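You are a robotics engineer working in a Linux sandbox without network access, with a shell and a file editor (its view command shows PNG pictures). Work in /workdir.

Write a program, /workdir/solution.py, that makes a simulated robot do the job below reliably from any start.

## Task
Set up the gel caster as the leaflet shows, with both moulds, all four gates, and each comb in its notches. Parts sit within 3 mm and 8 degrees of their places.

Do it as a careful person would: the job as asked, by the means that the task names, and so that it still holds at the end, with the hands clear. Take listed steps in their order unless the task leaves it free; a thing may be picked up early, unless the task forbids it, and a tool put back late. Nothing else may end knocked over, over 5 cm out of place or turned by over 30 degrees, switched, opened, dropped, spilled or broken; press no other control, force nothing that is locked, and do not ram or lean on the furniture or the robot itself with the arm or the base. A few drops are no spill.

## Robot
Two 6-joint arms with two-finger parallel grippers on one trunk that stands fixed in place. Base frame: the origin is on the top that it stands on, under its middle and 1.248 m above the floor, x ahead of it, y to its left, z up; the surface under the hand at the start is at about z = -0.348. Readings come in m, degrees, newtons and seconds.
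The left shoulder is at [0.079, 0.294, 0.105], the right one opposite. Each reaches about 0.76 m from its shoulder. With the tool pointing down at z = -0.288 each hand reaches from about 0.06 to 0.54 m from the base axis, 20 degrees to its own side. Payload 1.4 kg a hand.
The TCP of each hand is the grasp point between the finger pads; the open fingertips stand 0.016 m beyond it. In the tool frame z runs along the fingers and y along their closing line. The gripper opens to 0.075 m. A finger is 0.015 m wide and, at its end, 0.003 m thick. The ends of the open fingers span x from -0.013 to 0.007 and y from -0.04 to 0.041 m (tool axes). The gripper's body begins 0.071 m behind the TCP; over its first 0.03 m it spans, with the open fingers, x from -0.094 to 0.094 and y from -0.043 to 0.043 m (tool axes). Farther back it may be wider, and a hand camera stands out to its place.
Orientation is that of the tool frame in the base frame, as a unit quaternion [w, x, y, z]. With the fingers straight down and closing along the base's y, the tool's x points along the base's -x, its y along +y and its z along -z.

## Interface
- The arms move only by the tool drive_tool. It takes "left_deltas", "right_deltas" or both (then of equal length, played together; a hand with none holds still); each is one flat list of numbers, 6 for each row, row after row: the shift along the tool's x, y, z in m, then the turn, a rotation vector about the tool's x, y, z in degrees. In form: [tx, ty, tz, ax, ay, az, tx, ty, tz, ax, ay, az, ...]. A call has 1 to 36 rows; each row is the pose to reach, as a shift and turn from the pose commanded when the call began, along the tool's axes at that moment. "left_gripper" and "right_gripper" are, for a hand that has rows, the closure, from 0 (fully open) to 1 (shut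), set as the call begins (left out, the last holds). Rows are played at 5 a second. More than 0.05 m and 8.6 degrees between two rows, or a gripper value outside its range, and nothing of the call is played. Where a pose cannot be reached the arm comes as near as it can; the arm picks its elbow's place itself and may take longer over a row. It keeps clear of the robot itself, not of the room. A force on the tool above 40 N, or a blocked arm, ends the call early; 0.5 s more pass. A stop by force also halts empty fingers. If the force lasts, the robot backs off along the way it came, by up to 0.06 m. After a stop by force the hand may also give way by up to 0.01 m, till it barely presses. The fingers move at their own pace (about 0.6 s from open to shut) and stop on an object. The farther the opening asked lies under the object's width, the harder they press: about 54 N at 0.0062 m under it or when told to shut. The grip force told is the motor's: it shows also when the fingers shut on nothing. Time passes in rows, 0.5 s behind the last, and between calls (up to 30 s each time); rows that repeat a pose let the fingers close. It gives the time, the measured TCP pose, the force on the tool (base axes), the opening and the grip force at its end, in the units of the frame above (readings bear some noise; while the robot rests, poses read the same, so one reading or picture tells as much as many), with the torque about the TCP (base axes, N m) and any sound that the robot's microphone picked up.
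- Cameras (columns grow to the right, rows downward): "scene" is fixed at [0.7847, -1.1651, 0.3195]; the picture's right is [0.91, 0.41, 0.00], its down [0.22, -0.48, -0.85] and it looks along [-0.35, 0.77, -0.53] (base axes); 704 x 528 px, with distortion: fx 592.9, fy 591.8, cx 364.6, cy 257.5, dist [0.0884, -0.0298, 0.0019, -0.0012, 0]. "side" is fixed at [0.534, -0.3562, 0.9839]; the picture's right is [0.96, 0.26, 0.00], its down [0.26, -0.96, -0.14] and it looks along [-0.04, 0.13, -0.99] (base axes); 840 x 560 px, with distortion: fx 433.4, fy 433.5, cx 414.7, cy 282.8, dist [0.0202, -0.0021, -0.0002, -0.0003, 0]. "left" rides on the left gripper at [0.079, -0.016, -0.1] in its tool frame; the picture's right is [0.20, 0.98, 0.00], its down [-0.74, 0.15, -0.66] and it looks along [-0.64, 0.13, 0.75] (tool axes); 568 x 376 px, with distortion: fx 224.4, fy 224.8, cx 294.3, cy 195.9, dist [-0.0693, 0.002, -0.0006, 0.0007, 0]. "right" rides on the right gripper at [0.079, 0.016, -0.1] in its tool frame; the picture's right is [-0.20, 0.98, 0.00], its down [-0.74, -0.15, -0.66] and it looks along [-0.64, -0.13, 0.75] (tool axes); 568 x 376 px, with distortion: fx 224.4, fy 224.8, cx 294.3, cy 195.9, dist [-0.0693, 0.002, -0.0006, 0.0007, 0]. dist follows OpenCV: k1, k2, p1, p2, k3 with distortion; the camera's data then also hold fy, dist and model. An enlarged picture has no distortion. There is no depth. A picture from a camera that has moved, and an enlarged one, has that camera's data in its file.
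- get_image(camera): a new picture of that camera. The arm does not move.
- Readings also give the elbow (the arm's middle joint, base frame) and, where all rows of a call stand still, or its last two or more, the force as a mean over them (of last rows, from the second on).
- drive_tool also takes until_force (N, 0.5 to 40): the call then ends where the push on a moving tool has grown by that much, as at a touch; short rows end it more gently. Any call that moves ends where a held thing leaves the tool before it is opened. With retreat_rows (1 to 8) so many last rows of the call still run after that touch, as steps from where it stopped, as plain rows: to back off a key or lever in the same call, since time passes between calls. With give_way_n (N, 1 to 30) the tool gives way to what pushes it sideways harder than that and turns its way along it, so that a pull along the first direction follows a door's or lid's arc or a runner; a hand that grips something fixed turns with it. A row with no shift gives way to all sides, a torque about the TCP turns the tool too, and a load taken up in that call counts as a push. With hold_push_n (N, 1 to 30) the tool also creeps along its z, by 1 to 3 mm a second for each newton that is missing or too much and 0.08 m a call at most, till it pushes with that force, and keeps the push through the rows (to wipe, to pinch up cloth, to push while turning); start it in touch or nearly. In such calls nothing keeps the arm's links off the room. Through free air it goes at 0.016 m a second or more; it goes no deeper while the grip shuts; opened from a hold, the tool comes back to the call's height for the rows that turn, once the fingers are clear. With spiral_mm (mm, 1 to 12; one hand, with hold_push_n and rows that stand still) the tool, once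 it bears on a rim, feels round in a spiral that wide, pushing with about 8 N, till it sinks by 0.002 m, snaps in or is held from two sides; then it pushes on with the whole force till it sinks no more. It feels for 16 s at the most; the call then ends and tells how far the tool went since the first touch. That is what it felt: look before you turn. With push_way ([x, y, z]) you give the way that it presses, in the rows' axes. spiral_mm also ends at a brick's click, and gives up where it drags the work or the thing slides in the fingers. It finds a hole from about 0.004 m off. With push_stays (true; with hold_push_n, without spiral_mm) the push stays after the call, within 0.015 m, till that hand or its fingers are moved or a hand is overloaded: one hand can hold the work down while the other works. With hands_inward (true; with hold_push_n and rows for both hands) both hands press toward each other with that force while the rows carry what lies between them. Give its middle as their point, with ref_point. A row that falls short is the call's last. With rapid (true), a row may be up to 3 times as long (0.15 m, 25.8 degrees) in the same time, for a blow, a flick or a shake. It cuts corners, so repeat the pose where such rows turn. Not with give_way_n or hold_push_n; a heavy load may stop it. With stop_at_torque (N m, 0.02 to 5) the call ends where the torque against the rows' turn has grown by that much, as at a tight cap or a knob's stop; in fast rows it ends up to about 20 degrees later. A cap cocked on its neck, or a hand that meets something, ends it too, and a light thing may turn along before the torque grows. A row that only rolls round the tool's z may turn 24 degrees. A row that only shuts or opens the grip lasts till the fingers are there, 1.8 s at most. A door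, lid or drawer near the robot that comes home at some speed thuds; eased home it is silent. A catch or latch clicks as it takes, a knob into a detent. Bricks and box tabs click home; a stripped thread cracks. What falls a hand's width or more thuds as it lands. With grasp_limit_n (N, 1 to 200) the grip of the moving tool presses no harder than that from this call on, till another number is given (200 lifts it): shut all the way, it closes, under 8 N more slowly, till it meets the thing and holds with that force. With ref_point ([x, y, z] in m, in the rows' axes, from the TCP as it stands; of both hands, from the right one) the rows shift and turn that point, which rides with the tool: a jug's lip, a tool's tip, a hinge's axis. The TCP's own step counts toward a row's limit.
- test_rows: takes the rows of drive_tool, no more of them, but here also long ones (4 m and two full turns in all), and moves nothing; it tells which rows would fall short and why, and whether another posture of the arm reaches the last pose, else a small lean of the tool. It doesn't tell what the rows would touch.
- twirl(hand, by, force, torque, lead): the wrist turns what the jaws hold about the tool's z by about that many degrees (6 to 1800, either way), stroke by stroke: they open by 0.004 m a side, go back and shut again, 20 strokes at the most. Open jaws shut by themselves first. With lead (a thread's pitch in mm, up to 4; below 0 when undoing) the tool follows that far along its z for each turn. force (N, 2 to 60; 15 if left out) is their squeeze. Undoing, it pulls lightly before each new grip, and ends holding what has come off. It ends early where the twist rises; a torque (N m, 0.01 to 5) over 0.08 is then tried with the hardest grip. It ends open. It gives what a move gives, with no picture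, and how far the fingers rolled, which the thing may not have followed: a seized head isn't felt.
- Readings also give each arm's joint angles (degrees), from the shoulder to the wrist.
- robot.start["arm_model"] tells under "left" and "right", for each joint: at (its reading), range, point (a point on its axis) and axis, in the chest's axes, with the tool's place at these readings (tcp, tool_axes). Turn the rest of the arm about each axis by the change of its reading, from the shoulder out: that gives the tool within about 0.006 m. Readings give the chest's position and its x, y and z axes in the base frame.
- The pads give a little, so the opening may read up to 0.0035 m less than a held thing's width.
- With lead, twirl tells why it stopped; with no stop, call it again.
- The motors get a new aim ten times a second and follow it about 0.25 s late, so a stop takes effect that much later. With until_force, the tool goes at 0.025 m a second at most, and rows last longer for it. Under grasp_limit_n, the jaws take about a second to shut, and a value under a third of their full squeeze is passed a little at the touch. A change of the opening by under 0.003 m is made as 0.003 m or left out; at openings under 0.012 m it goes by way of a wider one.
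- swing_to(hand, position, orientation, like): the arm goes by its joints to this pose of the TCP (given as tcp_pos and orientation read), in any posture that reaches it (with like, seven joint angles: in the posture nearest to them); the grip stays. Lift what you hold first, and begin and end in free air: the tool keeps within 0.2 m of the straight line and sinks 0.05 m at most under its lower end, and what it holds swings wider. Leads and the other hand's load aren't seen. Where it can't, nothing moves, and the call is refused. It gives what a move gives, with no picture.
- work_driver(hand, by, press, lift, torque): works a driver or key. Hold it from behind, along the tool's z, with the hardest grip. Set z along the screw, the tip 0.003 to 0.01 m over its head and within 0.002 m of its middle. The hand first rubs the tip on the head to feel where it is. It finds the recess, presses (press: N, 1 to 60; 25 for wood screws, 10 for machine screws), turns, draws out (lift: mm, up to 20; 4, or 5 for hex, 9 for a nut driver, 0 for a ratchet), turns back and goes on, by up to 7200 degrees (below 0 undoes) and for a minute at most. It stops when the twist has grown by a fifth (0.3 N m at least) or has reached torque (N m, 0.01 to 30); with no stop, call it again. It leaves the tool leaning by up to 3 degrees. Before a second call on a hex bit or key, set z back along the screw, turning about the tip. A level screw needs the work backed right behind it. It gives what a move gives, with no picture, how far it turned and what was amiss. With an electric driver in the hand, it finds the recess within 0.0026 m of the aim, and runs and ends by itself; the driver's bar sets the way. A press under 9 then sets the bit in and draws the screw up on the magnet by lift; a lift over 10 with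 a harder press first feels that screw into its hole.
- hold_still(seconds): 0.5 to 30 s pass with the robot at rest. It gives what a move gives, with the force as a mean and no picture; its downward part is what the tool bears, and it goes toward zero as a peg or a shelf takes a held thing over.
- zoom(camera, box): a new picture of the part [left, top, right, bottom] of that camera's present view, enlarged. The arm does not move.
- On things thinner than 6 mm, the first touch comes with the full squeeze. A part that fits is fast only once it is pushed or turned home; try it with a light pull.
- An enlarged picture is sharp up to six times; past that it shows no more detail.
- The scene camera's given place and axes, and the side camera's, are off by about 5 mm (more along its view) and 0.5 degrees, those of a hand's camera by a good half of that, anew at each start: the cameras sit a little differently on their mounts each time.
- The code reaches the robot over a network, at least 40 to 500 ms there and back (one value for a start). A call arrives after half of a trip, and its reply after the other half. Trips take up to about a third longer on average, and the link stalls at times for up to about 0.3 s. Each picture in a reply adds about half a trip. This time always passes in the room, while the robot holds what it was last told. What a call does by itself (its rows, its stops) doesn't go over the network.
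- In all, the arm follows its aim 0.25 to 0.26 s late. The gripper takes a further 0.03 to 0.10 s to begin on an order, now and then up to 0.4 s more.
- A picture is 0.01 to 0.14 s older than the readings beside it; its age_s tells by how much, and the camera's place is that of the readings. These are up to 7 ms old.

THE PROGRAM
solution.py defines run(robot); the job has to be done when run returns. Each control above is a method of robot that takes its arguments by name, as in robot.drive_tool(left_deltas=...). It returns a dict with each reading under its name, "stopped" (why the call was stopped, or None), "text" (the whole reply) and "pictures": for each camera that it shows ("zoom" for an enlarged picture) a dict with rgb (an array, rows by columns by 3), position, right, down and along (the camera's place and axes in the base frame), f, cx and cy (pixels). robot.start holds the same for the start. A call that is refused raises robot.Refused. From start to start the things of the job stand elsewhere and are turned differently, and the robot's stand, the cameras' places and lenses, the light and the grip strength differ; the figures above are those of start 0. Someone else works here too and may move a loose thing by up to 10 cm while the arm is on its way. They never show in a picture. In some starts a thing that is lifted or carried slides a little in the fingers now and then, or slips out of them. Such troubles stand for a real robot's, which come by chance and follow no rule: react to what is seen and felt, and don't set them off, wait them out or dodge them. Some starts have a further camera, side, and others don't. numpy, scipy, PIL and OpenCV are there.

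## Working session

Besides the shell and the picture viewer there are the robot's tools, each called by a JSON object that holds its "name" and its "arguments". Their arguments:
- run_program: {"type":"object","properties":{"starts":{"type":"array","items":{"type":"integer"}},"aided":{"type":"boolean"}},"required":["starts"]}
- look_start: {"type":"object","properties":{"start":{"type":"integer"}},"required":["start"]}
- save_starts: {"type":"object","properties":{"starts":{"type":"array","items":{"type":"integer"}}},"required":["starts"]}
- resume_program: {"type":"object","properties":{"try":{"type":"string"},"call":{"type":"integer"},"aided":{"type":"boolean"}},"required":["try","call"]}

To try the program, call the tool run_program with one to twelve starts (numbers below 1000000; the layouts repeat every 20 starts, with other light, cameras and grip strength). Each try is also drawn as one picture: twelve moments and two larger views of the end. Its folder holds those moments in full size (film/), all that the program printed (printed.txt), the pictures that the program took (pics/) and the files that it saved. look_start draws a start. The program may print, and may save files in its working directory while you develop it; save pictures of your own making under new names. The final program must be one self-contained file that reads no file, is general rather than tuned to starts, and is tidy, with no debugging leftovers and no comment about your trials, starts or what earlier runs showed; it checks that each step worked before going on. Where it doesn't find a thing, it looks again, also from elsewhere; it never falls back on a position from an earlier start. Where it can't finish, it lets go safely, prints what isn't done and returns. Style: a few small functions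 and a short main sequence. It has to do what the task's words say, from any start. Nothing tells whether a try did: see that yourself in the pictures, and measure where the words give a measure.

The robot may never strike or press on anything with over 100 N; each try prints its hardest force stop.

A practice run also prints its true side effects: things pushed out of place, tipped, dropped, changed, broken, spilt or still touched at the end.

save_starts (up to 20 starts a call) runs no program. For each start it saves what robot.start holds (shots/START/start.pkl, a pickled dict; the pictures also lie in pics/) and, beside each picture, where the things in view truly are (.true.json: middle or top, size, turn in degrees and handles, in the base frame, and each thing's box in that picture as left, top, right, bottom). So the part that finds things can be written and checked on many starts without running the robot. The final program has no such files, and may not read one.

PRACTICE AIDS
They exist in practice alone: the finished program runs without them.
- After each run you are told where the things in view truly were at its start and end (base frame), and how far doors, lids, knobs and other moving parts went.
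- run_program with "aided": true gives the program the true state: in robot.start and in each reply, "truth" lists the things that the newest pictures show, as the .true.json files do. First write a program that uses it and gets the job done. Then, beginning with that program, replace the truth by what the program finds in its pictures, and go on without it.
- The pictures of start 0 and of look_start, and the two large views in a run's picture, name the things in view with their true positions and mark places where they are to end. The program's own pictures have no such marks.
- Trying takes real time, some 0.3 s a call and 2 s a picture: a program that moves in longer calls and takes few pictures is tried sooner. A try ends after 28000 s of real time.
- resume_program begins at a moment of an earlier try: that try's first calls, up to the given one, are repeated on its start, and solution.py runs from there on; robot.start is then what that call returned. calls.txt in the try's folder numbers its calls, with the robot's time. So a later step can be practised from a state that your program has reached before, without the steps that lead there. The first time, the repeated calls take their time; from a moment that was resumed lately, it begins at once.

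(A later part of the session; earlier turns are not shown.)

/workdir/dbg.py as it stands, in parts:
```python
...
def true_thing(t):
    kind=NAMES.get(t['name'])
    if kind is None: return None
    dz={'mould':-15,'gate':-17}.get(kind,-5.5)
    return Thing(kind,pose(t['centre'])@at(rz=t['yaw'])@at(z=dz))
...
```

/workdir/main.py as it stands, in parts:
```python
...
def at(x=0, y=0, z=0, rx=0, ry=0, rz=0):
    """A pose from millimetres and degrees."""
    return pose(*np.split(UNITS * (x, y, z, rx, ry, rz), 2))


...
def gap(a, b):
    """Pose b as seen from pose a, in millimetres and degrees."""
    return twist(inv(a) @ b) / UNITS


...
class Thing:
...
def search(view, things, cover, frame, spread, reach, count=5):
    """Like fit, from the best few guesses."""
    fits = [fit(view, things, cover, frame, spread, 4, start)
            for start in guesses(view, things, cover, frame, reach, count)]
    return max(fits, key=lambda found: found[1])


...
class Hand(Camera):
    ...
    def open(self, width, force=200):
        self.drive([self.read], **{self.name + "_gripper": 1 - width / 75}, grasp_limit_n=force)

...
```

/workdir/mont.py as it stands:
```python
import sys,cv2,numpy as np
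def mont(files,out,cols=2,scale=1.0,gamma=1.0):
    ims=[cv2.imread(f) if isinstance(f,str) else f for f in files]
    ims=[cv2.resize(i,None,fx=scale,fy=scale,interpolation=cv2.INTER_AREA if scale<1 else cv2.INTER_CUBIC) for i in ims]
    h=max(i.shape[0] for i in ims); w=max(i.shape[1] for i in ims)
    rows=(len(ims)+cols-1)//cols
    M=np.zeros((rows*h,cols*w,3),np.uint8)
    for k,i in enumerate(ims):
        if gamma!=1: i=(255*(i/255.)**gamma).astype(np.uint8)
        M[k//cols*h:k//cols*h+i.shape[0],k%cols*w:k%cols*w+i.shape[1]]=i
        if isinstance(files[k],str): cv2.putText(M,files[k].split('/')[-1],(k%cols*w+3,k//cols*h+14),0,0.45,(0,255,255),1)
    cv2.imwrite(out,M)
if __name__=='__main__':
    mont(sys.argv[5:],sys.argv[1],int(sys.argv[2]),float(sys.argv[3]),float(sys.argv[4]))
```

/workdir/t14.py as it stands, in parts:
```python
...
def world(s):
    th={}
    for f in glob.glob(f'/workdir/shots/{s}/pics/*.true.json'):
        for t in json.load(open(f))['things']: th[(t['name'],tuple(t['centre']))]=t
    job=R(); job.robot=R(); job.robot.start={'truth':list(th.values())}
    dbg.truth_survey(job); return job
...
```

```bash
cd /workdir; f=runs/018_start123/log.txt; n=$(grep -n "PICK left coarse" $f | head -1 | cut -d: -f1); tail -n +$n $f | sed 's/corr \[[^]]*\]//; s/ rows / r/' | cut -c1-130 | head -100
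```

```text
PICK left coarse comb [321.2 356.4 -318.8] lean -5
   #262 t440 l r2 d [0.0 -0.0 0.0 -0.0 0.0 -0.0] F [-0.3 0.3 -0.3] w 24.1 g 0  
   #263 t445 l r22 d [1.1 23.9 340.5 4.4 -4.2 91.8] F [-0.1 0.1 0.5] w 24.1 g 0  
 L94 #264 l comb rack sc 0.78  base [342.9 359.4 89.0] hand [-9.2 -1.5 -58.3 2.7 -1.9 -0.1]
    redness 0.91 coarse comb
   #265 t450 l r9 d [8.8 1.7 31.9 -2.7 1.9 0.1] F [0.1 -0.3 0.8] w 24.1 g 0  
 L95 #266 l comb rack sc 0.77  base [343.1 359.5 88.8] hand [-5.1 0.0 -25.2 -0.2 -1.1 0.8]
   #267 t452 l r6 d [6.2 -1.2 25.0 0.2 1.1 -0.8] F [-0.2 0.1 1.0] w 24.1 g 0  
 L96 #268 l comb rack sc 0.77  base [342.5 359.4 88.6] hand [0.7 1.6 -0.8 -0.3 0.1 -0.1]
    measure 0.78 [-0.0 0.1 -0.3 0.3 0.2 0.1]
   #269 t456 l r8 d [-0.5 -1.6 1.0 0.6 -0.4 0.0] F [0.2 0.8 2.0] w 24.1 g 0  
 L97 #270 l comb rack sc 0.77  base [342.6 359.2 88.6] hand [-0.3 -0.6 0.1 0.1 0.1 -0.3]
    measure 0.75 [-0.1 0.1 -0.6 0.2 0.2 0.1]
   #271 t459 l r2 d [0.0 -0.0 0.0 0.0 -0.0 0.0] F [0.2 0.1 0.5] w 4.3 g 36  
   #272 t461 l r5 d [-3.4 1.0 -29.8 0.0 0.0 -0.0] F [0.3 -0.4 -1.9] w 4.3 g 35  
PLACE left [-56.0 32.0 36.0]
   #273 t462 l r4 d [-4.4 1.3 -39.1 0.0 -0.0 0.0] F [-0.3 0.1 -2.2] w 4.3 g 36  
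   #274 t467 l r16 d [-366.2 0.2 42.2 -0.3 0.2 1.2] F [-0.8 1.7 1.1] w 4.1 g 35  
 L98 #275 l caster sc 0.77  base [346.6 26.8 88.3]
    held 0.81 [18.5 -3.3 48.5 -2.9 -0.8 -1.0] slid [1.5 0.8 -2.3 0.3 0.8 -0.1]
   #276 t472 l r9 d [-15.6 -2.5 22.0 2.8 -0.7 -1.2] F [0.1 0.0 1.2] w 4.1 g 35  
 L99 #277 l caster sc 0.76  base [346.7 27.0 88.3]
    held 0.80 [3.1 0.9 30.0 0.2 -0.7 0.2] slid [1.5 0.7 -2.3 0.3 0.8 -0.1]
   #278 t475 l r8 d [-2.5 0.8 1.8 -0.1 -0.7 0.2] F [-1.0 1.7 1.8] w 4.1 g 36  
 L100 #279 l caster sc 0.77  base [347.1 26.6 88.2]
    held 0.81 [1.2 0.8 26.8 0.1 -0.2 0.1] slid [1.5 0.7 -2.3 0.3 0.7 -0.1]
   #280 t478 l r8 d [-1.3 0.7 -1.5 -0.1 -0.2 0.1] F [0.6 -0.9 0.3] w 4.1 g 35  
 L101 #281 l caster sc 0.77  base [346.3 27.1 88.4]
    held 0.81 [-0.3 -0.7 28.7 -0.1 0.3 -0.0] slid [1.5 0.7 -2.2 0.3 0.7 -0.1]
   #282 t481 l r4 d [1.2 -0.3 8.1 0.1 0.1 -0.0] F [-2.2 1.5 2.3] w 4.1 g 34  
 L102 #283 l caster sc 0.77  base [347.3 26.7 88.4]
    held 0.81 [-0.7 0.0 21.0 -0.3 0.3 -0.0] slid [1.5 0.7 -2.2 0.3 0.7 -0.1]
   #284 t483 l r4 d [1.4 0.2 7.9 0.2 0.1 -0.0] F [-0.8 2.2 1.8] w 4.1 g 35  
 L103 #285 l caster sc 0.76  base [346.1 27.3 88.4]
    held 0.82 [-1.5 -1.6 11.8 -0.4 0.2 -0.1] slid [1.5 0.7 -2.3 0.2 0.7 -0.1]
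   #286 t485 l r4 d [1.7 -0.8 6.2 0.2 0.1 -0.1] F [-1.2 0.4 7.8] w 4.1 g 36  
 L104 #287 l caster sc 0.75  base [346.8 28.3 88.5]
    held 0.82 [-0.9 -1.7 9.9 -0.2 -1.1 -0.0] slid [1.5 0.7 -2.3 0.2 0.7 -0.1]
JAM
   #288 t488 l r6 d [-3.3 -0.3 -25.9 0.0 0.0 -0.0] F [1.2 -1.3 -1.7] w 4.1 g 35  
 L105 #289 l caster sc 0.77  base [347.9 27.0 88.5]
    held 0.81 [1.9 -0.0 27.2 -0.3 -0.5 0.0] slid [1.5 0.7 -2.3 0.3 0.7 -0.1]
   #290 t492 l r8 d [-1.8 0.1 -1.1 0.3 -0.5 -0.0] F [0.4 0.9 1.3] w 4.1 g 35  
 L106 #291 l caster sc 0.77  base [347.2 27.1 88.5]
    held 0.80 [-0.5 0.9 35.0 0.5 0.2 0.0] slid [1.5 0.7 -2.3 0.3 0.7 -0.1]
   #292 t495 l r8 d [1.3 0.8 6.3 -0.5 0.2 0.1] F [-0.8 0.5 0.8] w 4.1 g 35  
 L107 #293 l caster sc 0.77  base [347.2 27.3 88.4]
    held 0.80 [0.0 0.6 27.2 0.3 0.2 0.0] slid [1.5 0.7 -2.2 0.2 0.6 -0.1]
   #294 t497 l r4 d [0.9 0.4 6.7 -0.1 0.1 0.0] F [-0.4 2.3 1.2] w 4.1 g 35  
 L108 #295 l caster sc 0.77  base [347.2 26.7 88.4]
    held 0.81 [-0.2 0.5 20.8 0.2 0.4 0.1] slid [1.5 0.7 -2.2 0.2 0.7 -0.1]
   #296 t500 l r4 d [1.1 0.4 7.8 -0.1 0.1 0.0] F [-0.6 1.6 2.2] w 4.1 g 35  
 L109 #297 l caster sc 0.78  base [346.8 27.0 88.5]
    held 0.81 [0.5 0.8 13.6 0.6 0.2 -0.1] slid [1.5 0.7 -2.3 0.2 0.7 -0.1]
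   #298 t502 l r4 d [0.7 0.5 8.0 -0.3 0.1 -0.0] F [-0.5 0.2 1.6] w 4.1 g 35  
 L110 #299 l caster sc 0.75  base [346.7 26.8 88.5]
    held 0.82 [0.4 -0.1 5.0 0.2 -0.2 0.1] slid [1.4 0.6 -2.4 0.1 0.7 -0.1]
   #300 t505 l r4 d [0.8 -0.0 7.5 -0.1 -0.1 0.1] F [-1.5 1.7 8.1] w 4.1 g 35  
 L111 #301 l caster sc 0.72  base [346.7 28.3 88.8]
    held 0.81 [0.6 -0.1 2.1 0.1 -1.4 -0.1] slid [1.4 0.6 -2.4 0.1 0.6 -0.1]
JAM
   #302 t508 l r7 d [-3.9 -0.3 -33.7 0.0 -0.0 0.0] F [1.4 -1.9 -2.4] w 4.1 g 35  
 L112 #303 l caster sc 0.75  base [348.3 27.4 88.6]
    held 0.81 [0.3 -0.3 26.9 -0.6 -0.4 0.0] slid [1.5 0.8 -2.2 0.3 0.7 -0.1]
   #304 t511 l r8 d [-0.3 0.0 -1.6 0.6 -0.4 -0.0] F [0.3 0.1 0.7] w 4.1 g 35  
 L113 #305 l caster sc 0.75  base [346.9 27.1 88.5]
    held 0.80 [-0.3 -0.6 33.7 0.6 0.2 -0.2] slid [1.5 0.7 -2.3 0.3 0.7 -0.1]
   #306 t514 l r8 d [0.9 -0.8 5.2 -0.6 0.2 -0.1] F [-1.4 1.3 1.4] w 4.1 g 35  
 L114 #307 l caster sc 0.76  base [346.7 26.9 88.5]
    held 0.81 [0.5 -0.3 28.0 0.0 -0.1 -0.2] slid [1.5 0.7 -2.3 0.3 0.7 -0.1]
   #308 t517 l r4 d [0.7 -0.1 7.4 -0.0 -0.0 -0.1] F [-1.3 1.6 1.9] w 4.1 g 34  
 L115 #309 l caster sc 0.74  base [347.1 26.9 88.4]
    held 0.81 [-0.4 0.4 20.1 -0.2 -0.0 -0.1] slid [1.5 0.7 -2.2 0.2 0.6 -0.1]
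   #310 t519 l r4 d [1.2 0.3 7.0 0.1 -0.0 -0.1] F [-2.1 1.9 2.3] w 4.1 g 35  
 L116 #311 l caster sc 0.74  base [347.0 26.9 88.4]
    held 0.81 [0.0 0.5 13.9 0.1 -0.1 -0.2] slid [1.5 0.7 -2.3 0.2 0.6 -0.1]
   #312 t521 l r4 d [1.1 0.4 8.3 -0.1 -0.0 -0.1] F [-0.4 1.3 1.2] w 4.1 g 35  
 L117 #313 l caster sc 0.75  base [347.6 27.7 88.7]
    held 0.82 [-0.8 0.1 5.2 -0.2 0.3 -0.1] slid [1.4 0.6 -2.4 0.1 0.7 -0.1]
   #314 t524 l r4 d [1.5 0.2 7.5 0.1 0.1 -0.0] F [-1.6 -0.2 10.8] w 4.1 g 35  
 L118 #315 l caster sc 0.70  base [347.1 28.8 88.8]
    held 0.82 [0.1 0.2 2.6 0.2 -0.7 0.2] slid [1.4 0.6 -2.3 0.2 0.7 -0.1]
JAM
   #316 t527 l r7 d [-4.2 -0.3 -33.2 0.0 -0.0 0.0] F [1.6 -1.4 -3.0] w 4.1 g 35  
 L119 #317 l caster sc 0.75  base [348.7 27.6 88.6]
    held 0.81 [0.6 0.3 25.3 -0.6 -0.0 0.4] slid [1.6 0.8 -2.2 0.4 0.6 -0.1]
   #318 t530 l r8 d [-1.0 0.6 -3.1 0.6 -0.0 0.3] F [0.3 0.9 0.9] w 4.1 g 35  
 L120 #319 l caster sc 0.76  base [347.2 27.4 88.4]
    held 0.80 [0.2 -0.6 33.8 0.5 0.1 0.0] slid [1.6 0.8 -2.2 0.3 0.6 -0.1]
   #320 t533 l r8 d [0.5 -0.7 5.3 -0.5 0.1 0.1] F [-0.4 1.3 1.4] w 4.1 g 35  
 L121 #321 l caster sc 0.76  base [346.9 26.9 88.4]
    held 0.81 [0.0 -0.4 28.5 -0.2 -0.1 -0.1] slid [1.6 0.7 -2.2 0.3 0.6 -0.1]
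   #322 t536 l r4 d [1.1 -0.1 7.9 0.1 -0.0 -0.1] F [-0.4 1.0 0.8] w 4.1 g 35  
 L122 #323 l caster sc 0.75  base [347.0 27.0 88.4]
    held 0.81 [-0.3 -0.6 21.0 -0.4 0.2 -0.0] slid [1.6 0.7 -2.2 0.3 0.6 -0.1]
   #324 t538 l r4 d [1.2 -0.2 8.0 0.2 0.1 -0.0] F [-0.4 1.6 1.5] w 4.1 g 36  
 L123 #325 l caster sc 0.76  base [347.3 27.4 88.6]
    held 0.82 [0.5 -0.1 13.1 -0.1 -0.2 -0.1] slid [1.5 0.7 -2.3 0.2 0.6 -0.1]
   #326 t541 l r4 d [0.8 0.0 7.6 0.0 -0.0 -0.1] F [-1.9 1.3 2.0] w 4.1 g 36  
 L124 #327 l caster sc 0.75  base [346.8 27.3 88.7]
```

```bash
cd /workdir && for d in runs/018_start*; do echo $d $(grep calibrate $d/log.txt | cut -c11-); awk '/^PICK/{k=$2" "$3} /^PLACE/{n=0} /held/{n++; if(n==2){match($0,/slid.*/); s=substr($0,RSTART+6); split(s,a," "); printf "%s%s(%s,%s,%s) ", substr(k,1,1),substr(k,index(k," ")+1,2),a[1],a[2],a[3]}}' $d/log.txt; echo; done; python3 mont.py v/a.png 2 1 1 runs/018_start123/L097.jpg runs/018_start123/L111.jpg
```

```text
runs/018_start102 left 0.75 right 0.74
rmo(-0.0,-0.7,0.4) lmo(-0.2,0.1,0.0) rga(-0.0,0.3,-0.1) rga(0.2,-0.1,0.2) rga(-0.8,-0.1,0.4) rga(0.2,-0.0,-0.1) lfi(-0.4,0.1,0.2) lco(1.1,0.1,-0.2) lfi(-0.0,0.1,0.0) lco(-0.2,0.2,0.1) 
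runs/018_start104 left 0.77 right 0.74
lmo(0.2,0.3,-0.1) rmo(-0.1,0.0,0.4) lga(0.0,-0.1,0.4) lga(0.4,0.1,-0.2) lga(0.0,0.1,0.1) lga(-0.2,-0.1,-0.0) rco(0.1,-0.1,0.2) rfi(0.4,0.0,0.0) rfi(-0.3,0.0,0.2) rco(0.2,-0.1,0.2) 
runs/018_start105 left 0.72 right 0.73
rmo(0.0,0.1,0.4) lmo(0.2,-0.2,0.4) rga(-0.4,-0.1,-0.1) rga(-0.1,-0.0,0.1) rga(-0.1,-0.0,-0.2) rga(-0.0,-0.1,-0.3) lco(0.3,0.3,0.2) lco(0.4,0.4,0.2) lfi(1.0,0.3,0.4) lfi(0.5,0.4,-0.2) 
runs/018_start107 left 0.76 right 0.73
rmo(-0.0,0.2,0.3) lmo(-0.2,0.3,0.1) rga(0.4,-0.1,0.2) rga(0.3,0.1,0.3) rga(-0.0,0.1,-0.0) rga(0.3,0.1,-0.1) lco(-0.0,-0.2,0.4) lco(-1.0,-0.2,0.3) lfi(-1.0,-0.1,0.0) lfi(-0.4,-0.2,0.0) 
runs/018_start108 left 0.76 right 0.73
rmo(-0.1,0.2,0.1) lmo(0.1,-0.0,-0.0) rga(0.2,0.1,-0.1) rga(0.2,0.1,-0.4) rga(-0.0,0.2,-0.1) rga(-0.2,0.1,-0.1) lfi(0.0,0.2,0.1) lco(0.4,0.1,0.0) lco(-0.3,0.2,0.5) lfi(0.0,0.1,-0.1) 
runs/018_start110 left 0.75 right 0.75
rmo(-0.0,0.7,0.2) lmo(-0.3,0.1,0.6) rga(-0.0,-0.0,0.4) rga(-0.6,-0.0,-0.0) rga(-0.2,0.3,0.6) rga(-0.0,0.0,-0.1) lco(-0.2,-0.1,0.3) lco(-0.2,-0.2,0.2) lfi(-0.6,0.1,0.1) lfi(-0.3,0.1,-0.2) 
runs/018_start111 left 0.78 right 0.73
rmo(0.1,0.9,0.4) lmo(-0.1,-0.1,0.2) rga(-0.9,-0.4,-0.5) rga(1.5,0.3,-4.7) 
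runs/018_start123 left 0.78 right 0.73
lmo(-0.1,0.1,0.1) rmo(-0.1,0.8,0.4) rga(2.9,-0.2,-4.3) rga(1.0,-0.2,-6.3) rga(0.3,-0.1,-0.3) rga(0.2,-0.2,-0.5) lco(1.5,0.7,-2.3) 
```

View /workdir/v/a.png

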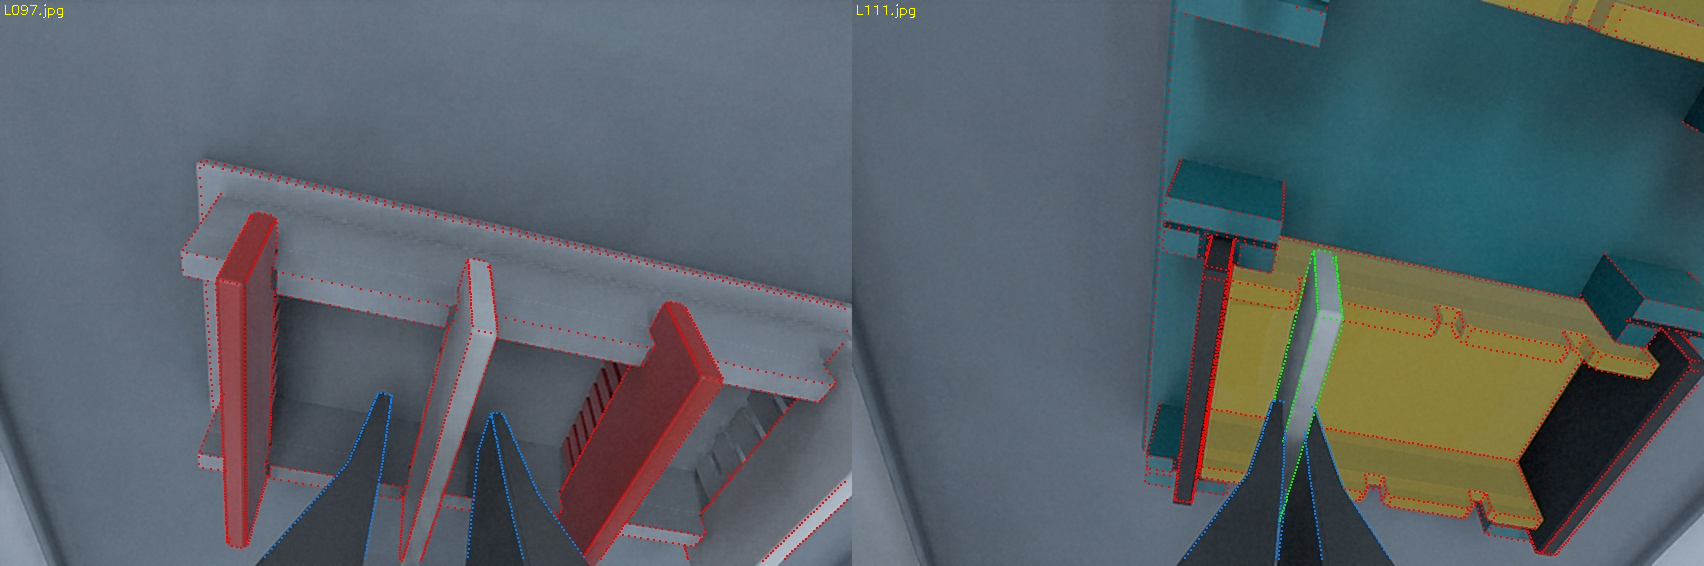

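```bash
cd /workdir && cat t11.py | head -40; cat > t20.py <<'EOF'
import pickle, glob, sys, dbg
from main import *
from t14 import world
def load(f):
    d=pickle.load(open(f,'rb')); return d
def truegrip(d,s):
    """true pose of the held part in the estimated frame"""
    C=world.cache.setdefault(s%20,None) or world(s%20); world.cache[s%20]=C
    M=d['group'][0][1]@inv(C.caster.pose)
    P=d['pose']@d['grip']; best=None
    for t in d['truth']:
        p=dbg.true_thing(t)
        if p and p.kind==d['held']:
            T=M@p.pose
            if abs(gap(P,T)[5])>90: T=T@at(rz=180)
            if best is None or norm(gap(P,T)[:3])<norm(gap(P,best[0])[:3]): best=(T,t['tilt'])
    return best
world.cache={}
if __name__=='__main__':
  for run in sys.argv[1:]:
    s=int(run.split('start')[1]); last=None; n=0
    for f in sorted(glob.glob(run+'/L*.pkl')):
        d=load(f)
        if not d['held'] or d['group'][0][0]!='caster': n=0; continue
        n+=1
        if n==1: t0=d['taken']
        if n not in (2,3,5): continue
        T,tilt=truegrip(d,s); h={'gate':17,'mould':15}.get(d['held'],5.5)
        G=d['pose']@t0
        print(f[-8:-4],d['held'],'lean %.0f'%np.degrees(np.arcsin(inv(t0)[2,0])),'camx %.0f'%((inv(t0)@d['eye'])[0,3]*1e3),'w %.1f'%d['width'],'est',gap(t0@at(z=h),d['grip']@at(z=h))[[0,1,2,4]],'true',gap(G@at(z=h),T@at(z=h))[:3],'tilt',tilt,'est tilt %.1f'%np.degrees(np.arccos((d['pose']@d['grip'])[2,2])))
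EOF
python3 t20.py runs/018_start123 runs/018_start111
```

```text
import glob,pickle,sys,dbg
from main import *
def load(f):
    d=pickle.load(open(f,'rb')); v=View.__new__(View)
    v.rgb=cv2.imdecode(d['jpg'],1); v.f=d['f']; v.centre=d['centre']; v.pose=d['cam']; v.size=np.array(v.rgb.shape[1::-1])
    v.tone=cv2.GaussianBlur(10*np.sqrt(v.rgb.astype(np.float32)+4),(0,0),0.8); d['view']=v
    d['fingers']=[Thing('finger'+s,d['pose']@at(y=k*d['width']/2)) for s,k in(('+',1),('-',-1))]
    d['grp']=[Thing(k,T) for k,T in d['group']]
    return d
def err(d,P):
    tt=[(norm(p.pose[:3,3]-P[:3,3]),p,t) for t in d['truth'] for p in [dbg.true_thing(t)] if p and p.kind==d['held']]
    _,p,t=min(tt,key=lambda a:a[0]); T=p.pose if abs(gap(P,p.pose)[5])<90 else p.pose@at(rz=180)
    h=17 if d['held']=='gate' else 15 if d['held']=='mould' else 5.5
    return np.r_[gap(P@at(z=h),T@at(z=h))[:3],t['tilt']-np.degrees(np.arccos(min(1,P[2,2])))]
if __name__=='__main__':
  for run in sys.argv[1:]:
    last=None; acc=[]
    def flush():
        if acc:
            a=np.array(acc); print(last[0],last[1],len(a),'prior',a[:,:4].mean(0),'fit',a[:,4:8].mean(0),'sd',a[:,4:8].std(0),'slid',a[:,8:14].mean(0),'sc %.2f'%a[:,14].mean())
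    for f in sorted(glob.glob(f'runs/{run}/L*.pkl')):
        d=pickle.load(open(f,'rb'))
        if not d['held'] or d['group'][0][0]!='caster': flush(); acc=[]; continue
        P=d['pose']@d['taken']
        if (inv(d['group'][0][1])@P)[2,3]/MM<{'mould':14,'gate':17}.get(d['held'],36)+24: continue
        d=load(f); last=(f[-8:-4],d['held'])
        mo,sc=fit(d['view'],[Thing(d['held'],P)],d['fingers']+d['grp'],d['pose'],(3,0.3,3,0.4,4,0.4))
        acc.append(np.r_[err(d,P),err(d,mo@P),gap(P,mo@P),sc])
L005 mould lean -6 camx -20 w 57.8 est [-0.1 0.1 0.1 0.1] true [-0.3 0.3 0.3] tilt 0 est tilt 0.2
L006 mould lean -6 camx -20 w 57.8 est [-0.1 0.1 0.1 0.1] true [0.3 0.6 -0.3] tilt 0 est tilt 0.2
L008 mould lean -6 camx -20 w 57.8 est [-0.1 0.1 0.2 0.1] true [0.3 -0.3 -0.0] tilt 0 est tilt 0.2
L015 mould lean -5 camx -17 w 57.8 est [0.0 0.9 0.3 0.2] true [0.1 0.6 0.2] tilt 0 est tilt 0.5
L016 mould lean -5 camx -17 w 57.8 est [-0.0 0.8 0.4 0.2] true [-0.6 1.2 -0.1] tilt 0 est tilt 0.3
L018 mould lean -5 camx -17 w 57.8 est [-0.0 0.7 0.4 0.2] true [-0.2 1.4 -0.5] tilt 0 est tilt 0.5
L030 gate lean -20 camx -112 w 4.2 est [1.3 -0.1 -4.3 -5.4] true [0.8 0.3 -4.6] tilt 4 est tilt 0.3
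L031 gate lean -20 camx -112 w 4.2 est [1.4 -0.1 -4.4 -5.1] true [0.3 -0.1 -4.5] tilt 4 est tilt 0.3
L033 gate lean -20 camx -112 w 4.2 est [1.1 -0.2 -4.3 -5.0] true [0.4 0.3 -4.5] tilt 3 est tilt 0.3
L066 gate lean -5 camx -91 w 4.1 est [0.4 -0.2 -6.4 -2.1] true [-1.2 0.1 -5.6] tilt 0 est tilt 0.2
L067 gate lean -5 camx -91 w 4.1 est [0.4 -0.2 -6.3 -2.0] true [-0.6 -0.2 -6.2] tilt 0 est tilt 0.1
L069 gate lean -5 camx -91 w 4.1 est [0.2 -0.2 -6.5 -1.8] true [-1.2 -0.2 -6.0] tilt 0 est tilt 0.4
L077 gate lean -5 camx -90 w 4.3 est [0.4 -0.1 -0.2 0.1] true [-0.7 -0.1 -1.0] tilt 0 est tilt 0.4
L078 gate lean -5 camx -90 w 4.3 est [0.4 -0.1 -0.3 0.1] true [-1.4 0.6 -0.8] tilt 0 est tilt 0.4
L080 gate lean -5 camx -90 w 4.3 est [0.2 -0.1 -0.0 0.3] true [-1.1 0.5 -0.6] tilt 0 est tilt 0.4
L088 gate lean -5 camx -90 w 4.3 est [0.1 -0.2 -0.2 0.1] true [-1.7 -0.1 0.7] tilt 0 est tilt 0.5
L089 gate lean -5 camx -90 w 4.3 est [0.2 -0.2 -0.5 -0.1] true [-1.6 0.0 0.3] tilt 0 est tilt 0.4
L091 gate lean -5 camx -90 w 4.3 est [-0.0 -0.1 -0.4 0.4] true [-1.9 0.9 0.7] tilt 0 est tilt 0.7
L099 coarse comb lean -5 camx 93 w 4.1 est [1.5 0.7 -2.3 0.8] true [-0.5 -0.2 -3.8] tilt 1 est tilt 0.7
L100 coarse comb lean -5 camx 93 w 4.1 est [1.6 0.7 -2.3 0.8] true [-0.6 -0.1 -3.6] tilt 2 est tilt 0.2
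L102 coarse comb lean -5 camx 93 w 4.1 est [1.6 0.7 -2.2 0.7] true [-0.8 0.7 -3.8] tilt 2 est tilt 0.5
L005 mould lean -5 camx -17 w 57.7 est [0.1 1.0 0.3 -0.0] true [0.6 1.5 -0.3] tilt 0 est tilt 0.3
L006 mould lean -5 camx -17 w 57.7 est [0.1 0.9 0.4 -0.1] true [0.5 1.3 -0.0] tilt 0 est tilt 0.2
L008 mould lean -5 camx -17 w 57.7 est [0.1 0.9 0.4 -0.1] true [-0.3 0.8 -0.7] tilt 0 est tilt 0.8
L016 mould lean -6 camx -15 w 57.7 est [-0.1 -0.1 0.2 0.0] true [0.6 0.4 -0.4] tilt 0 est tilt 0.5
L017 mould lean -6 camx -15 w 57.7 est [-0.1 -0.1 0.2 0.1] true [-0.0 0.3 0.2] tilt 0 est tilt 0.2
L019 mould lean -6 camx -15 w 57.7 est [-0.1 -0.1 0.2 0.0] true [0.4 -0.1 0.2] tilt 0 est tilt 0.2
L028 gate lean -30 camx -128 w 4.2 est [-0.7 -0.2 -0.6 0.4] true [-1.0 -0.5 0.0] tilt 1 est tilt 0.6
L029 gate lean -30 camx -128 w 4.2 est [-0.8 -0.3 -0.5 0.5] true [-1.2 0.1 0.0] tilt 1 est tilt 0.3
L031 gate lean -30 camx -128 w 4.2 est [-0.7 -0.2 -0.5 0.4] true [-1.6 0.6 -2.5] tilt 1 est tilt 0.1
L041 gate lean -10 camx -101 w 4.2 est [0.0 -0.1 -5.0 -6.3] true [-0.2 0.1 -4.7] tilt 3 est tilt 1.1
L042 gate lean -10 camx -101 w 4.2 est [-0.3 0.2 -4.8 -6.1] true [-0.4 -0.1 -5.8] tilt 4 est tilt 1.0
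L044 gate lean -10 camx -101 w 4.2 est [0.0 -0.1 -4.9 -6.2] true [0.1 0.1 -4.9] tilt 3 est tilt 0.5
```

```bash
cd /workdir && for s in 111 123 102 108; do echo == $s; grep -E "held|JAM|PLACE|   #" runs/018_start$s/log.txt | grep -B2 JAM | grep -v -e JAM -e '^--' | sed 's/.* F /F /; s/ w .*//' | paste - - | cut -c1-140 | head -4; done; cat > t21.py <<'EOF'
import pickle, glob, sys, dbg
from main import *
from t20 import truegrip
from t11 import load
cases=[('123',(29,30,31)),('123',(65,66,67)),('123',(98,99,100)),('111',(40,41,42)),('123',(77,78)),('102',(100,)),('111',(28,29))]
for s,ns in cases:
    t0=None
    for n in ns:
        d=load(f'runs/018_start{s}/L{n:03d}.pkl')
        if not d['held']: continue
        if t0 is None: t0=d['taken']
        T,tilt=truegrip(d,int(s)); h={'gate':17,'mould':15}.get(d['held'],5.5)
        part=Thing(d['held'],d['pose']@t0); cover=d['fingers']+d['grp']; line=f"{s} L{n} {d['held'][:4]} tilt {tilt}"
        for sx,sy,pz in ((0.3,0.3,0),(0.3,0.3,8),(0.3,0.3,16),(3,0.05,8)):
            fr=d['pose']@at(z=pz)
            mo,sc=search(d['view'],[part],cover,fr,(sx,sy,6,sy*1.3,8,sy*1.3),(0,0,12,0,20,0))
            P=mo@part.pose; g=gap(fr,mo@fr); e=gap(P@at(z=h),T@at(z=h))
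            line+=f" | {sc:.2f} {g[[0,2,4]]} e{e[[0,2]]} t{np.degrees(np.arccos(P[2,2])):.1f}"
        print(line)
EOF
python3 t21.py
```

```text
== 111
F [-0.7 -1.4 1.2]	    held 0.68 [0.1 0.6 5.5 -0.0 -0.3 0.3] slid [1.6 -0.0 -4.9 -0.1 -6.1 0.2]
F [-0.2 -0.9 1.3]	    held 0.69 [-1.5 0.9 4.6 -0.1 -0.2 0.2] slid [1.2 0.3 -6.4 -0.3 -6.1 0.2]
F [-0.2 0.8 12.2]	    held 0.72 [2.9 -0.7 21.7 -0.0 -0.7 -0.4] slid [2.4 0.2 -6.4 -0.4 -6.9 -0.0]
== 123
F [1.7 1.7 9.5]	    held 0.54 [1.5 -0.0 2.3 -0.2 0.2 0.0] slid [3.2 -0.2 -3.7 -0.2 -4.8 0.5]
F [1.4 0.8 5.9]	    held 0.61 [0.8 -0.2 1.5 -0.2 -0.2 -0.1] slid [2.6 -0.3 -4.4 -0.2 -5.3 0.3]
F [1.1 -0.8 4.9]	    held 0.61 [0.9 -0.3 1.5 -0.2 -0.3 -0.3] slid [2.6 -0.3 -4.4 -0.2 -5.3 0.2]
F [-1.2 0.4 7.8]	    held 0.82 [-0.9 -1.7 9.9 -0.2 -1.1 -0.0] slid [1.5 0.7 -2.3 0.2 0.7 -0.1]
== 102
F [-4.0 -0.5 37.1]	    held 0.78 [-0.6 -2.6 7.9 0.4 -1.1 0.1] slid [-0.7 0.0 -0.1 -0.2 0.3 0.1]
== 108
F [-1.9 3.4 16.3]	    held 0.80 [-2.2 -2.4 8.0 -0.6 -1.0 -0.1] slid [-0.1 0.2 0.0 -0.1 0.1 0.0]
123 L29 gate tilt 1 | 0.67 [0.2 6.4 -1.0] e[-1.3 1.6] t1.3 | 0.67 [0.2 6.0 -1.3] e[-1.1 1.3] t1.0 | 0.66 [0.1 4.0 -5.5] e[-0.4 -0.3] t3.4 | 0.65 [1.1 3.7 -1.8] e[0.4 -0.6] t0.5
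123 L30 gate tilt 4 | 0.67 [0.2 6.5 -0.5] e[-1.4 1.6] t4.7 | 0.66 [0.2 6.2 -0.7] e[-1.2 1.3] t4.5 | 0.66 [0.2 5.8 -0.9] e[-1.0 1.0] t4.3 | 0.66 [1.1 4.1 -1.0] e[0.2 -0.4] t4.2
123 L31 gate tilt 4 | 0.66 [0.2 6.0 1.9] e[-1.1 1.2] t7.2 | 0.65 [0.2 6.1 -0.9] e[-1.6 1.3] t4.5 | 0.65 [0.2 5.7 -1.3] e[-1.4 1.0] t4.1 | 0.64 [1.2 3.9 -1.1] e[-0.0 -0.5] t4.3
123 L65 gate tilt 1 | 0.67 [0.1 7.7 -1.6] e[-1.7 2.1] t1.6 | 0.68 [0.1 7.2 -1.8] e[-1.6 1.6] t1.5 | 0.67 [0.0 6.6 -2.0] e[-1.3 1.0] t1.5 | 0.68 [1.0 5.0 -2.1] e[-0.6 -0.6] t1.3
123 L66 gate tilt 0 | 0.69 [0.1 7.7 -1.5] e[-2.1 2.1] t0.6 | 0.69 [0.1 7.1 -1.6] e[-1.9 1.6] t0.5 | 0.70 [0.1 6.6 -1.8] e[-1.7 1.0] t0.3 | 0.70 [0.9 5.1 -2.0] e[-1.0 -0.4] t0.4
123 L67 gate tilt 0 | 0.67 [0.1 7.7 -1.4] e[-1.5 1.5] t0.7 | 0.67 [0.1 7.2 -1.6] e[-1.3 1.0] t0.6 | 0.67 [0.1 6.7 -1.7] e[-1.1 0.6] t0.4 | 0.68 [0.9 5.1 -1.9] e[-0.4 -1.0] t0.3
123 L98 coar tilt 3 | 0.81 [0.3 6.4 -0.4] e[-0.6 2.1] t2.9 | 0.81 [0.3 6.1 -0.8] e[-0.5 1.8] t2.7 | 0.81 [0.2 5.3 -2.9] e[-0.5 0.9] t3.0 | 0.80 [0.9 4.8 -2.8] e[-0.8 0.5] t3.4
123 L99 coar tilt 1 | 0.80 [0.3 6.4 -0.5] e[-0.1 2.7] t1.1 | 0.79 [0.3 6.2 -1.6] e[0.0 2.4] t0.4 | 0.80 [0.2 5.3 -2.9] e[-0.1 1.6] t1.4 | 0.79 [0.9 4.9 -2.8] e[-0.4 1.1] t1.3
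123 L100 coar tilt 2 | 0.80 [0.3 6.4 -0.2] e[-0.3 2.8] t0.8 | 0.79 [0.3 6.1 -1.1] e[-0.2 2.6] t0.4 | 0.80 [0.2 5.3 -2.8] e[-0.3 1.8] t1.9 | 0.79 [0.9 4.9 -2.7] e[-0.5 1.3] t1.8
111 L40 gate tilt 2 | 0.68 [0.2 7.2 -0.4] e[-1.1 1.5] t0.4 | 0.70 [0.2 7.2 -2.4] e[-1.2 1.6] t1.7 | 0.70 [0.2 6.3 -2.7] e[-0.8 0.7] t2.0 | 0.70 [1.4 4.5 -2.7] e[0.2 -1.0] t2.0
111 L41 gate tilt 3 | 0.70 [0.3 6.9 0.5] e[-1.1 2.1] t5.7 | 0.72 [0.4 7.5 -2.2] e[-1.4 2.8] t3.1 | 0.73 [0.3 6.7 -2.6] e[-1.0 2.0] t2.7 | 0.72 [1.3 5.2 -2.7] e[-0.2 0.7] t2.5
111 L42 gate tilt 4 | 0.71 [0.2 7.1 -0.1] e[-1.4 1.3] t6.8 | 0.73 [0.3 7.3 -2.2] e[-1.6 1.5] t4.7 | 0.73 [0.2 6.4 -2.7] e[-1.3 0.7] t4.2 | 0.72 [1.4 4.7 -2.7] e[-0.3 -0.9] t4.2
123 L77 gate tilt 0 | 0.68 [-0.2 -0.1 0.1] e[-0.8 -1.2] t0.5 | 0.68 [-0.2 -0.1 0.2] e[-0.8 -1.1] t0.6 | 0.67 [-0.2 0.1 -0.6] e[-0.9 -1.0] t0.3 | 0.67 [-0.1 -0.2 0.4] e[-0.8 -1.2] t0.7
123 L78 gate tilt 0 | 0.68 [-0.1 -0.0 0.1] e[-1.5 -0.9] t0.4 | 0.68 [-0.1 0.0 0.2] e[-1.5 -0.8] t0.4 | 0.68 [-0.1 0.1 0.2] e[-1.5 -0.7] t0.5 | 0.67 [0.0 -0.3 0.2] e[-1.4 -1.1] t0.5
102 L100 coar tilt 1 | 0.76 [0.4 2.2 -0.6] e[1.7 1.9] t0.2 | 0.76 [0.4 1.7 -1.2] e[1.7 1.4] t0.8 | 0.77 [0.4 1.1 -1.6] e[1.5 0.8] t1.2 | 0.78 [1.1 0.2 -1.2] e[0.9 -0.0] t0.8
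111 L28 gate tilt 1 | 0.71 [0.2 1.4 1.4] e[-1.2 1.5] t0.9 | 0.71 [0.3 1.4 1.1] e[-1.4 1.4] t0.6 | 0.71 [0.3 1.3 0.5] e[-1.4 1.3] t0.4 | 0.68 [1.3 -1.0 0.9] e[0.7 -0.1] t0.4
111 L29 gate tilt 1 | 0.69 [0.3 1.2 1.4] e[-1.2 1.3] t0.7 | 0.69 [0.4 1.2 0.9] e[-1.3 1.3] t0.2 | 0.66 [0.1 -0.0 -2.8] e[-1.1 0.2] t3.5 | 0.70 [1.3 -0.9 0.7] e[0.5 -0.0] t0.1
```

```bash
cd /workdir && cat > t22.py <<'EOF'
import pickle, glob, sys, dbg
from main import *
from t20 import truegrip
from t11 import load
PR={'old':None,'a':(1.5,.1,5,.15,6,.15),'b':(1,.05,5,.07,5,.07),'c':(0.5,.1,4,.15,3,.15),'d':(3,.05,6,.07,8,.07)}
rows=[]
for run in sys.argv[2:]:
    s=int(run.split('start')[1]); n=0
    for f in sorted(glob.glob(run+'/L*.pkl')):
        d=pickle.load(open(f,'rb'))
        if not d['held'] or d['group'][0][0]!='caster' or d['held']=='mould': n=0; continue
        n+=1
        if n==1: t0=d['taken']
        if n not in (2,4,5): continue
        d=load(f); T,tilt=truegrip(d,s); h={'gate':17}.get(d['held'],5.5)
        part=Thing(d['held'],d['pose']@t0); cover=d['fingers']+d['grp']; fr=d['pose']@at(z=8); r=[]
        for k,sp in PR.items():
            if sp: mo,sc=search(d['view'],[part],cover,fr,sp,(0,0,10,0,15,0),3); P=mo@part.pose
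            else: P=d['pose']@d['grip']; sc=0
            e=gap(P@at(z=h),T@at(z=h)); r.append([*e[:3],tilt-np.degrees(np.arccos(min(1,P[2,2]))),sc])
        rows.append((s,f[-8:-4],d['held'],np.array(r)))
pickle.dump(rows,open(sys.argv[1],'wb'))
EOF
python3 t22.py v/r1.pkl runs/018_start{123,111,102,104} & python3 t22.py v/r2.pkl runs/018_start{105,107,108,110}; wait; cat > t23.py <<'EOF'
import pickle,numpy as np
np.set_printoptions(precision=2,suppress=True)
rows=pickle.load(open('v/r1.pkl','rb'))+pickle.load(open('v/r2.pkl','rb'))
for kind in ('gate','comb'):
  for slide in (0,1):
    a=np.array([r[3] for r in rows if kind in r[2] and (r[0] in (111,123))==slide])
    print(kind,slide,len(a))
    for k in range(a.shape[1]): print('  ',k,'rms',np.sqrt((a[:,k,:4]**2).mean(0)),'max',abs(a[:,k,:4]).max(0),'z mean %.2f'%a[:,k,2].mean(),'sc %.2f %.2f'%(a[:,k,4].mean(),a[:,k,4].min()))
EOF
python3 t23.py
```

```text
gate 0 72
   0 rms [0.54 0.39 0.58 0.46] max [1.28 1.1  1.55 0.97] z mean 0.04 sc 0.00 0.00
   1 rms [0.44 0.39 0.91 1.89] max [ 1.37  1.04  5.1  13.05] z mean -0.07 sc 0.69 0.58
   2 rms [0.44 0.39 0.84 1.59] max [ 1.45  1.03  4.11 10.59] z mean -0.18 sc 0.69 0.59
   3 rms [0.46 0.39 0.65 0.72] max [1.05 1.08 1.63 3.25] z mean -0.01 sc 0.69 0.63
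   4 rms [0.46 0.39 0.97 2.16] max [ 1.66  1.02  5.66 15.45] z mean -0.19 sc 0.69 0.57
gate 1 18
   0 rms [1.12 0.46 0.78 1.78] max [1.85 1.02 1.96 3.95] z mean 0.13 sc 0.00 0.00
   1 rms [0.72 0.41 0.67 0.82] max [1.54 0.93 1.6  1.85] z mean -0.10 sc 0.67 0.60
   2 rms [0.66 0.39 0.69 0.78] max [1.35 0.9  1.52 1.77] z mean -0.26 sc 0.67 0.60
   3 rms [0.99 0.43 0.71 0.66] max [1.71 0.95 1.27 1.43] z mean 0.15 sc 0.67 0.60
   4 rms [0.66 0.39 0.71 0.85] max [1.31 0.89 1.66 1.97] z mean -0.30 sc 0.67 0.61
comb 0 72
   0 rms [0.37 0.51 0.37 0.53] max [1.1  1.26 1.03 0.95] z mean 0.09 sc 0.00 0.00
   1 rms [0.49 0.45 0.68 0.47] max [1.1  1.18 1.41 0.91] z mean 0.50 sc 0.79 0.75
   2 rms [0.58 0.43 0.85 0.44] max [1.3  1.15 1.7  0.91] z mean 0.66 sc 0.78 0.74
   3 rms [0.52 0.45 0.71 0.46] max [1.5  1.15 1.56 0.91] z mean 0.55 sc 0.79 0.75
   4 rms [0.58 0.43 0.86 0.46] max [1.23 1.15 1.74 0.9 ] z mean 0.66 sc 0.78 0.74
comb 1 3
   0 rms [2.05 0.55 1.42 1.35] max [2.34 0.91 1.54 1.73] z mean -1.42 sc 0.00 0.00
   1 rms [0.53 0.41 1.05 0.35] max [0.77 0.58 1.22 0.42] z mean 1.04 sc 0.80 0.80
   2 rms [0.43 0.46 1.3  0.32] max [0.65 0.66 1.48 0.4 ] z mean 1.29 sc 0.80 0.79
   3 rms [0.49 0.43 1.81 1.27] max [0.73 0.61 1.99 1.6 ] z mean 1.80 sc 0.79 0.79
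   4 rms [0.45 0.46 1.23 0.38] max [0.67 0.65 1.42 0.47] z mean 1.23 sc 0.80 0.79
```

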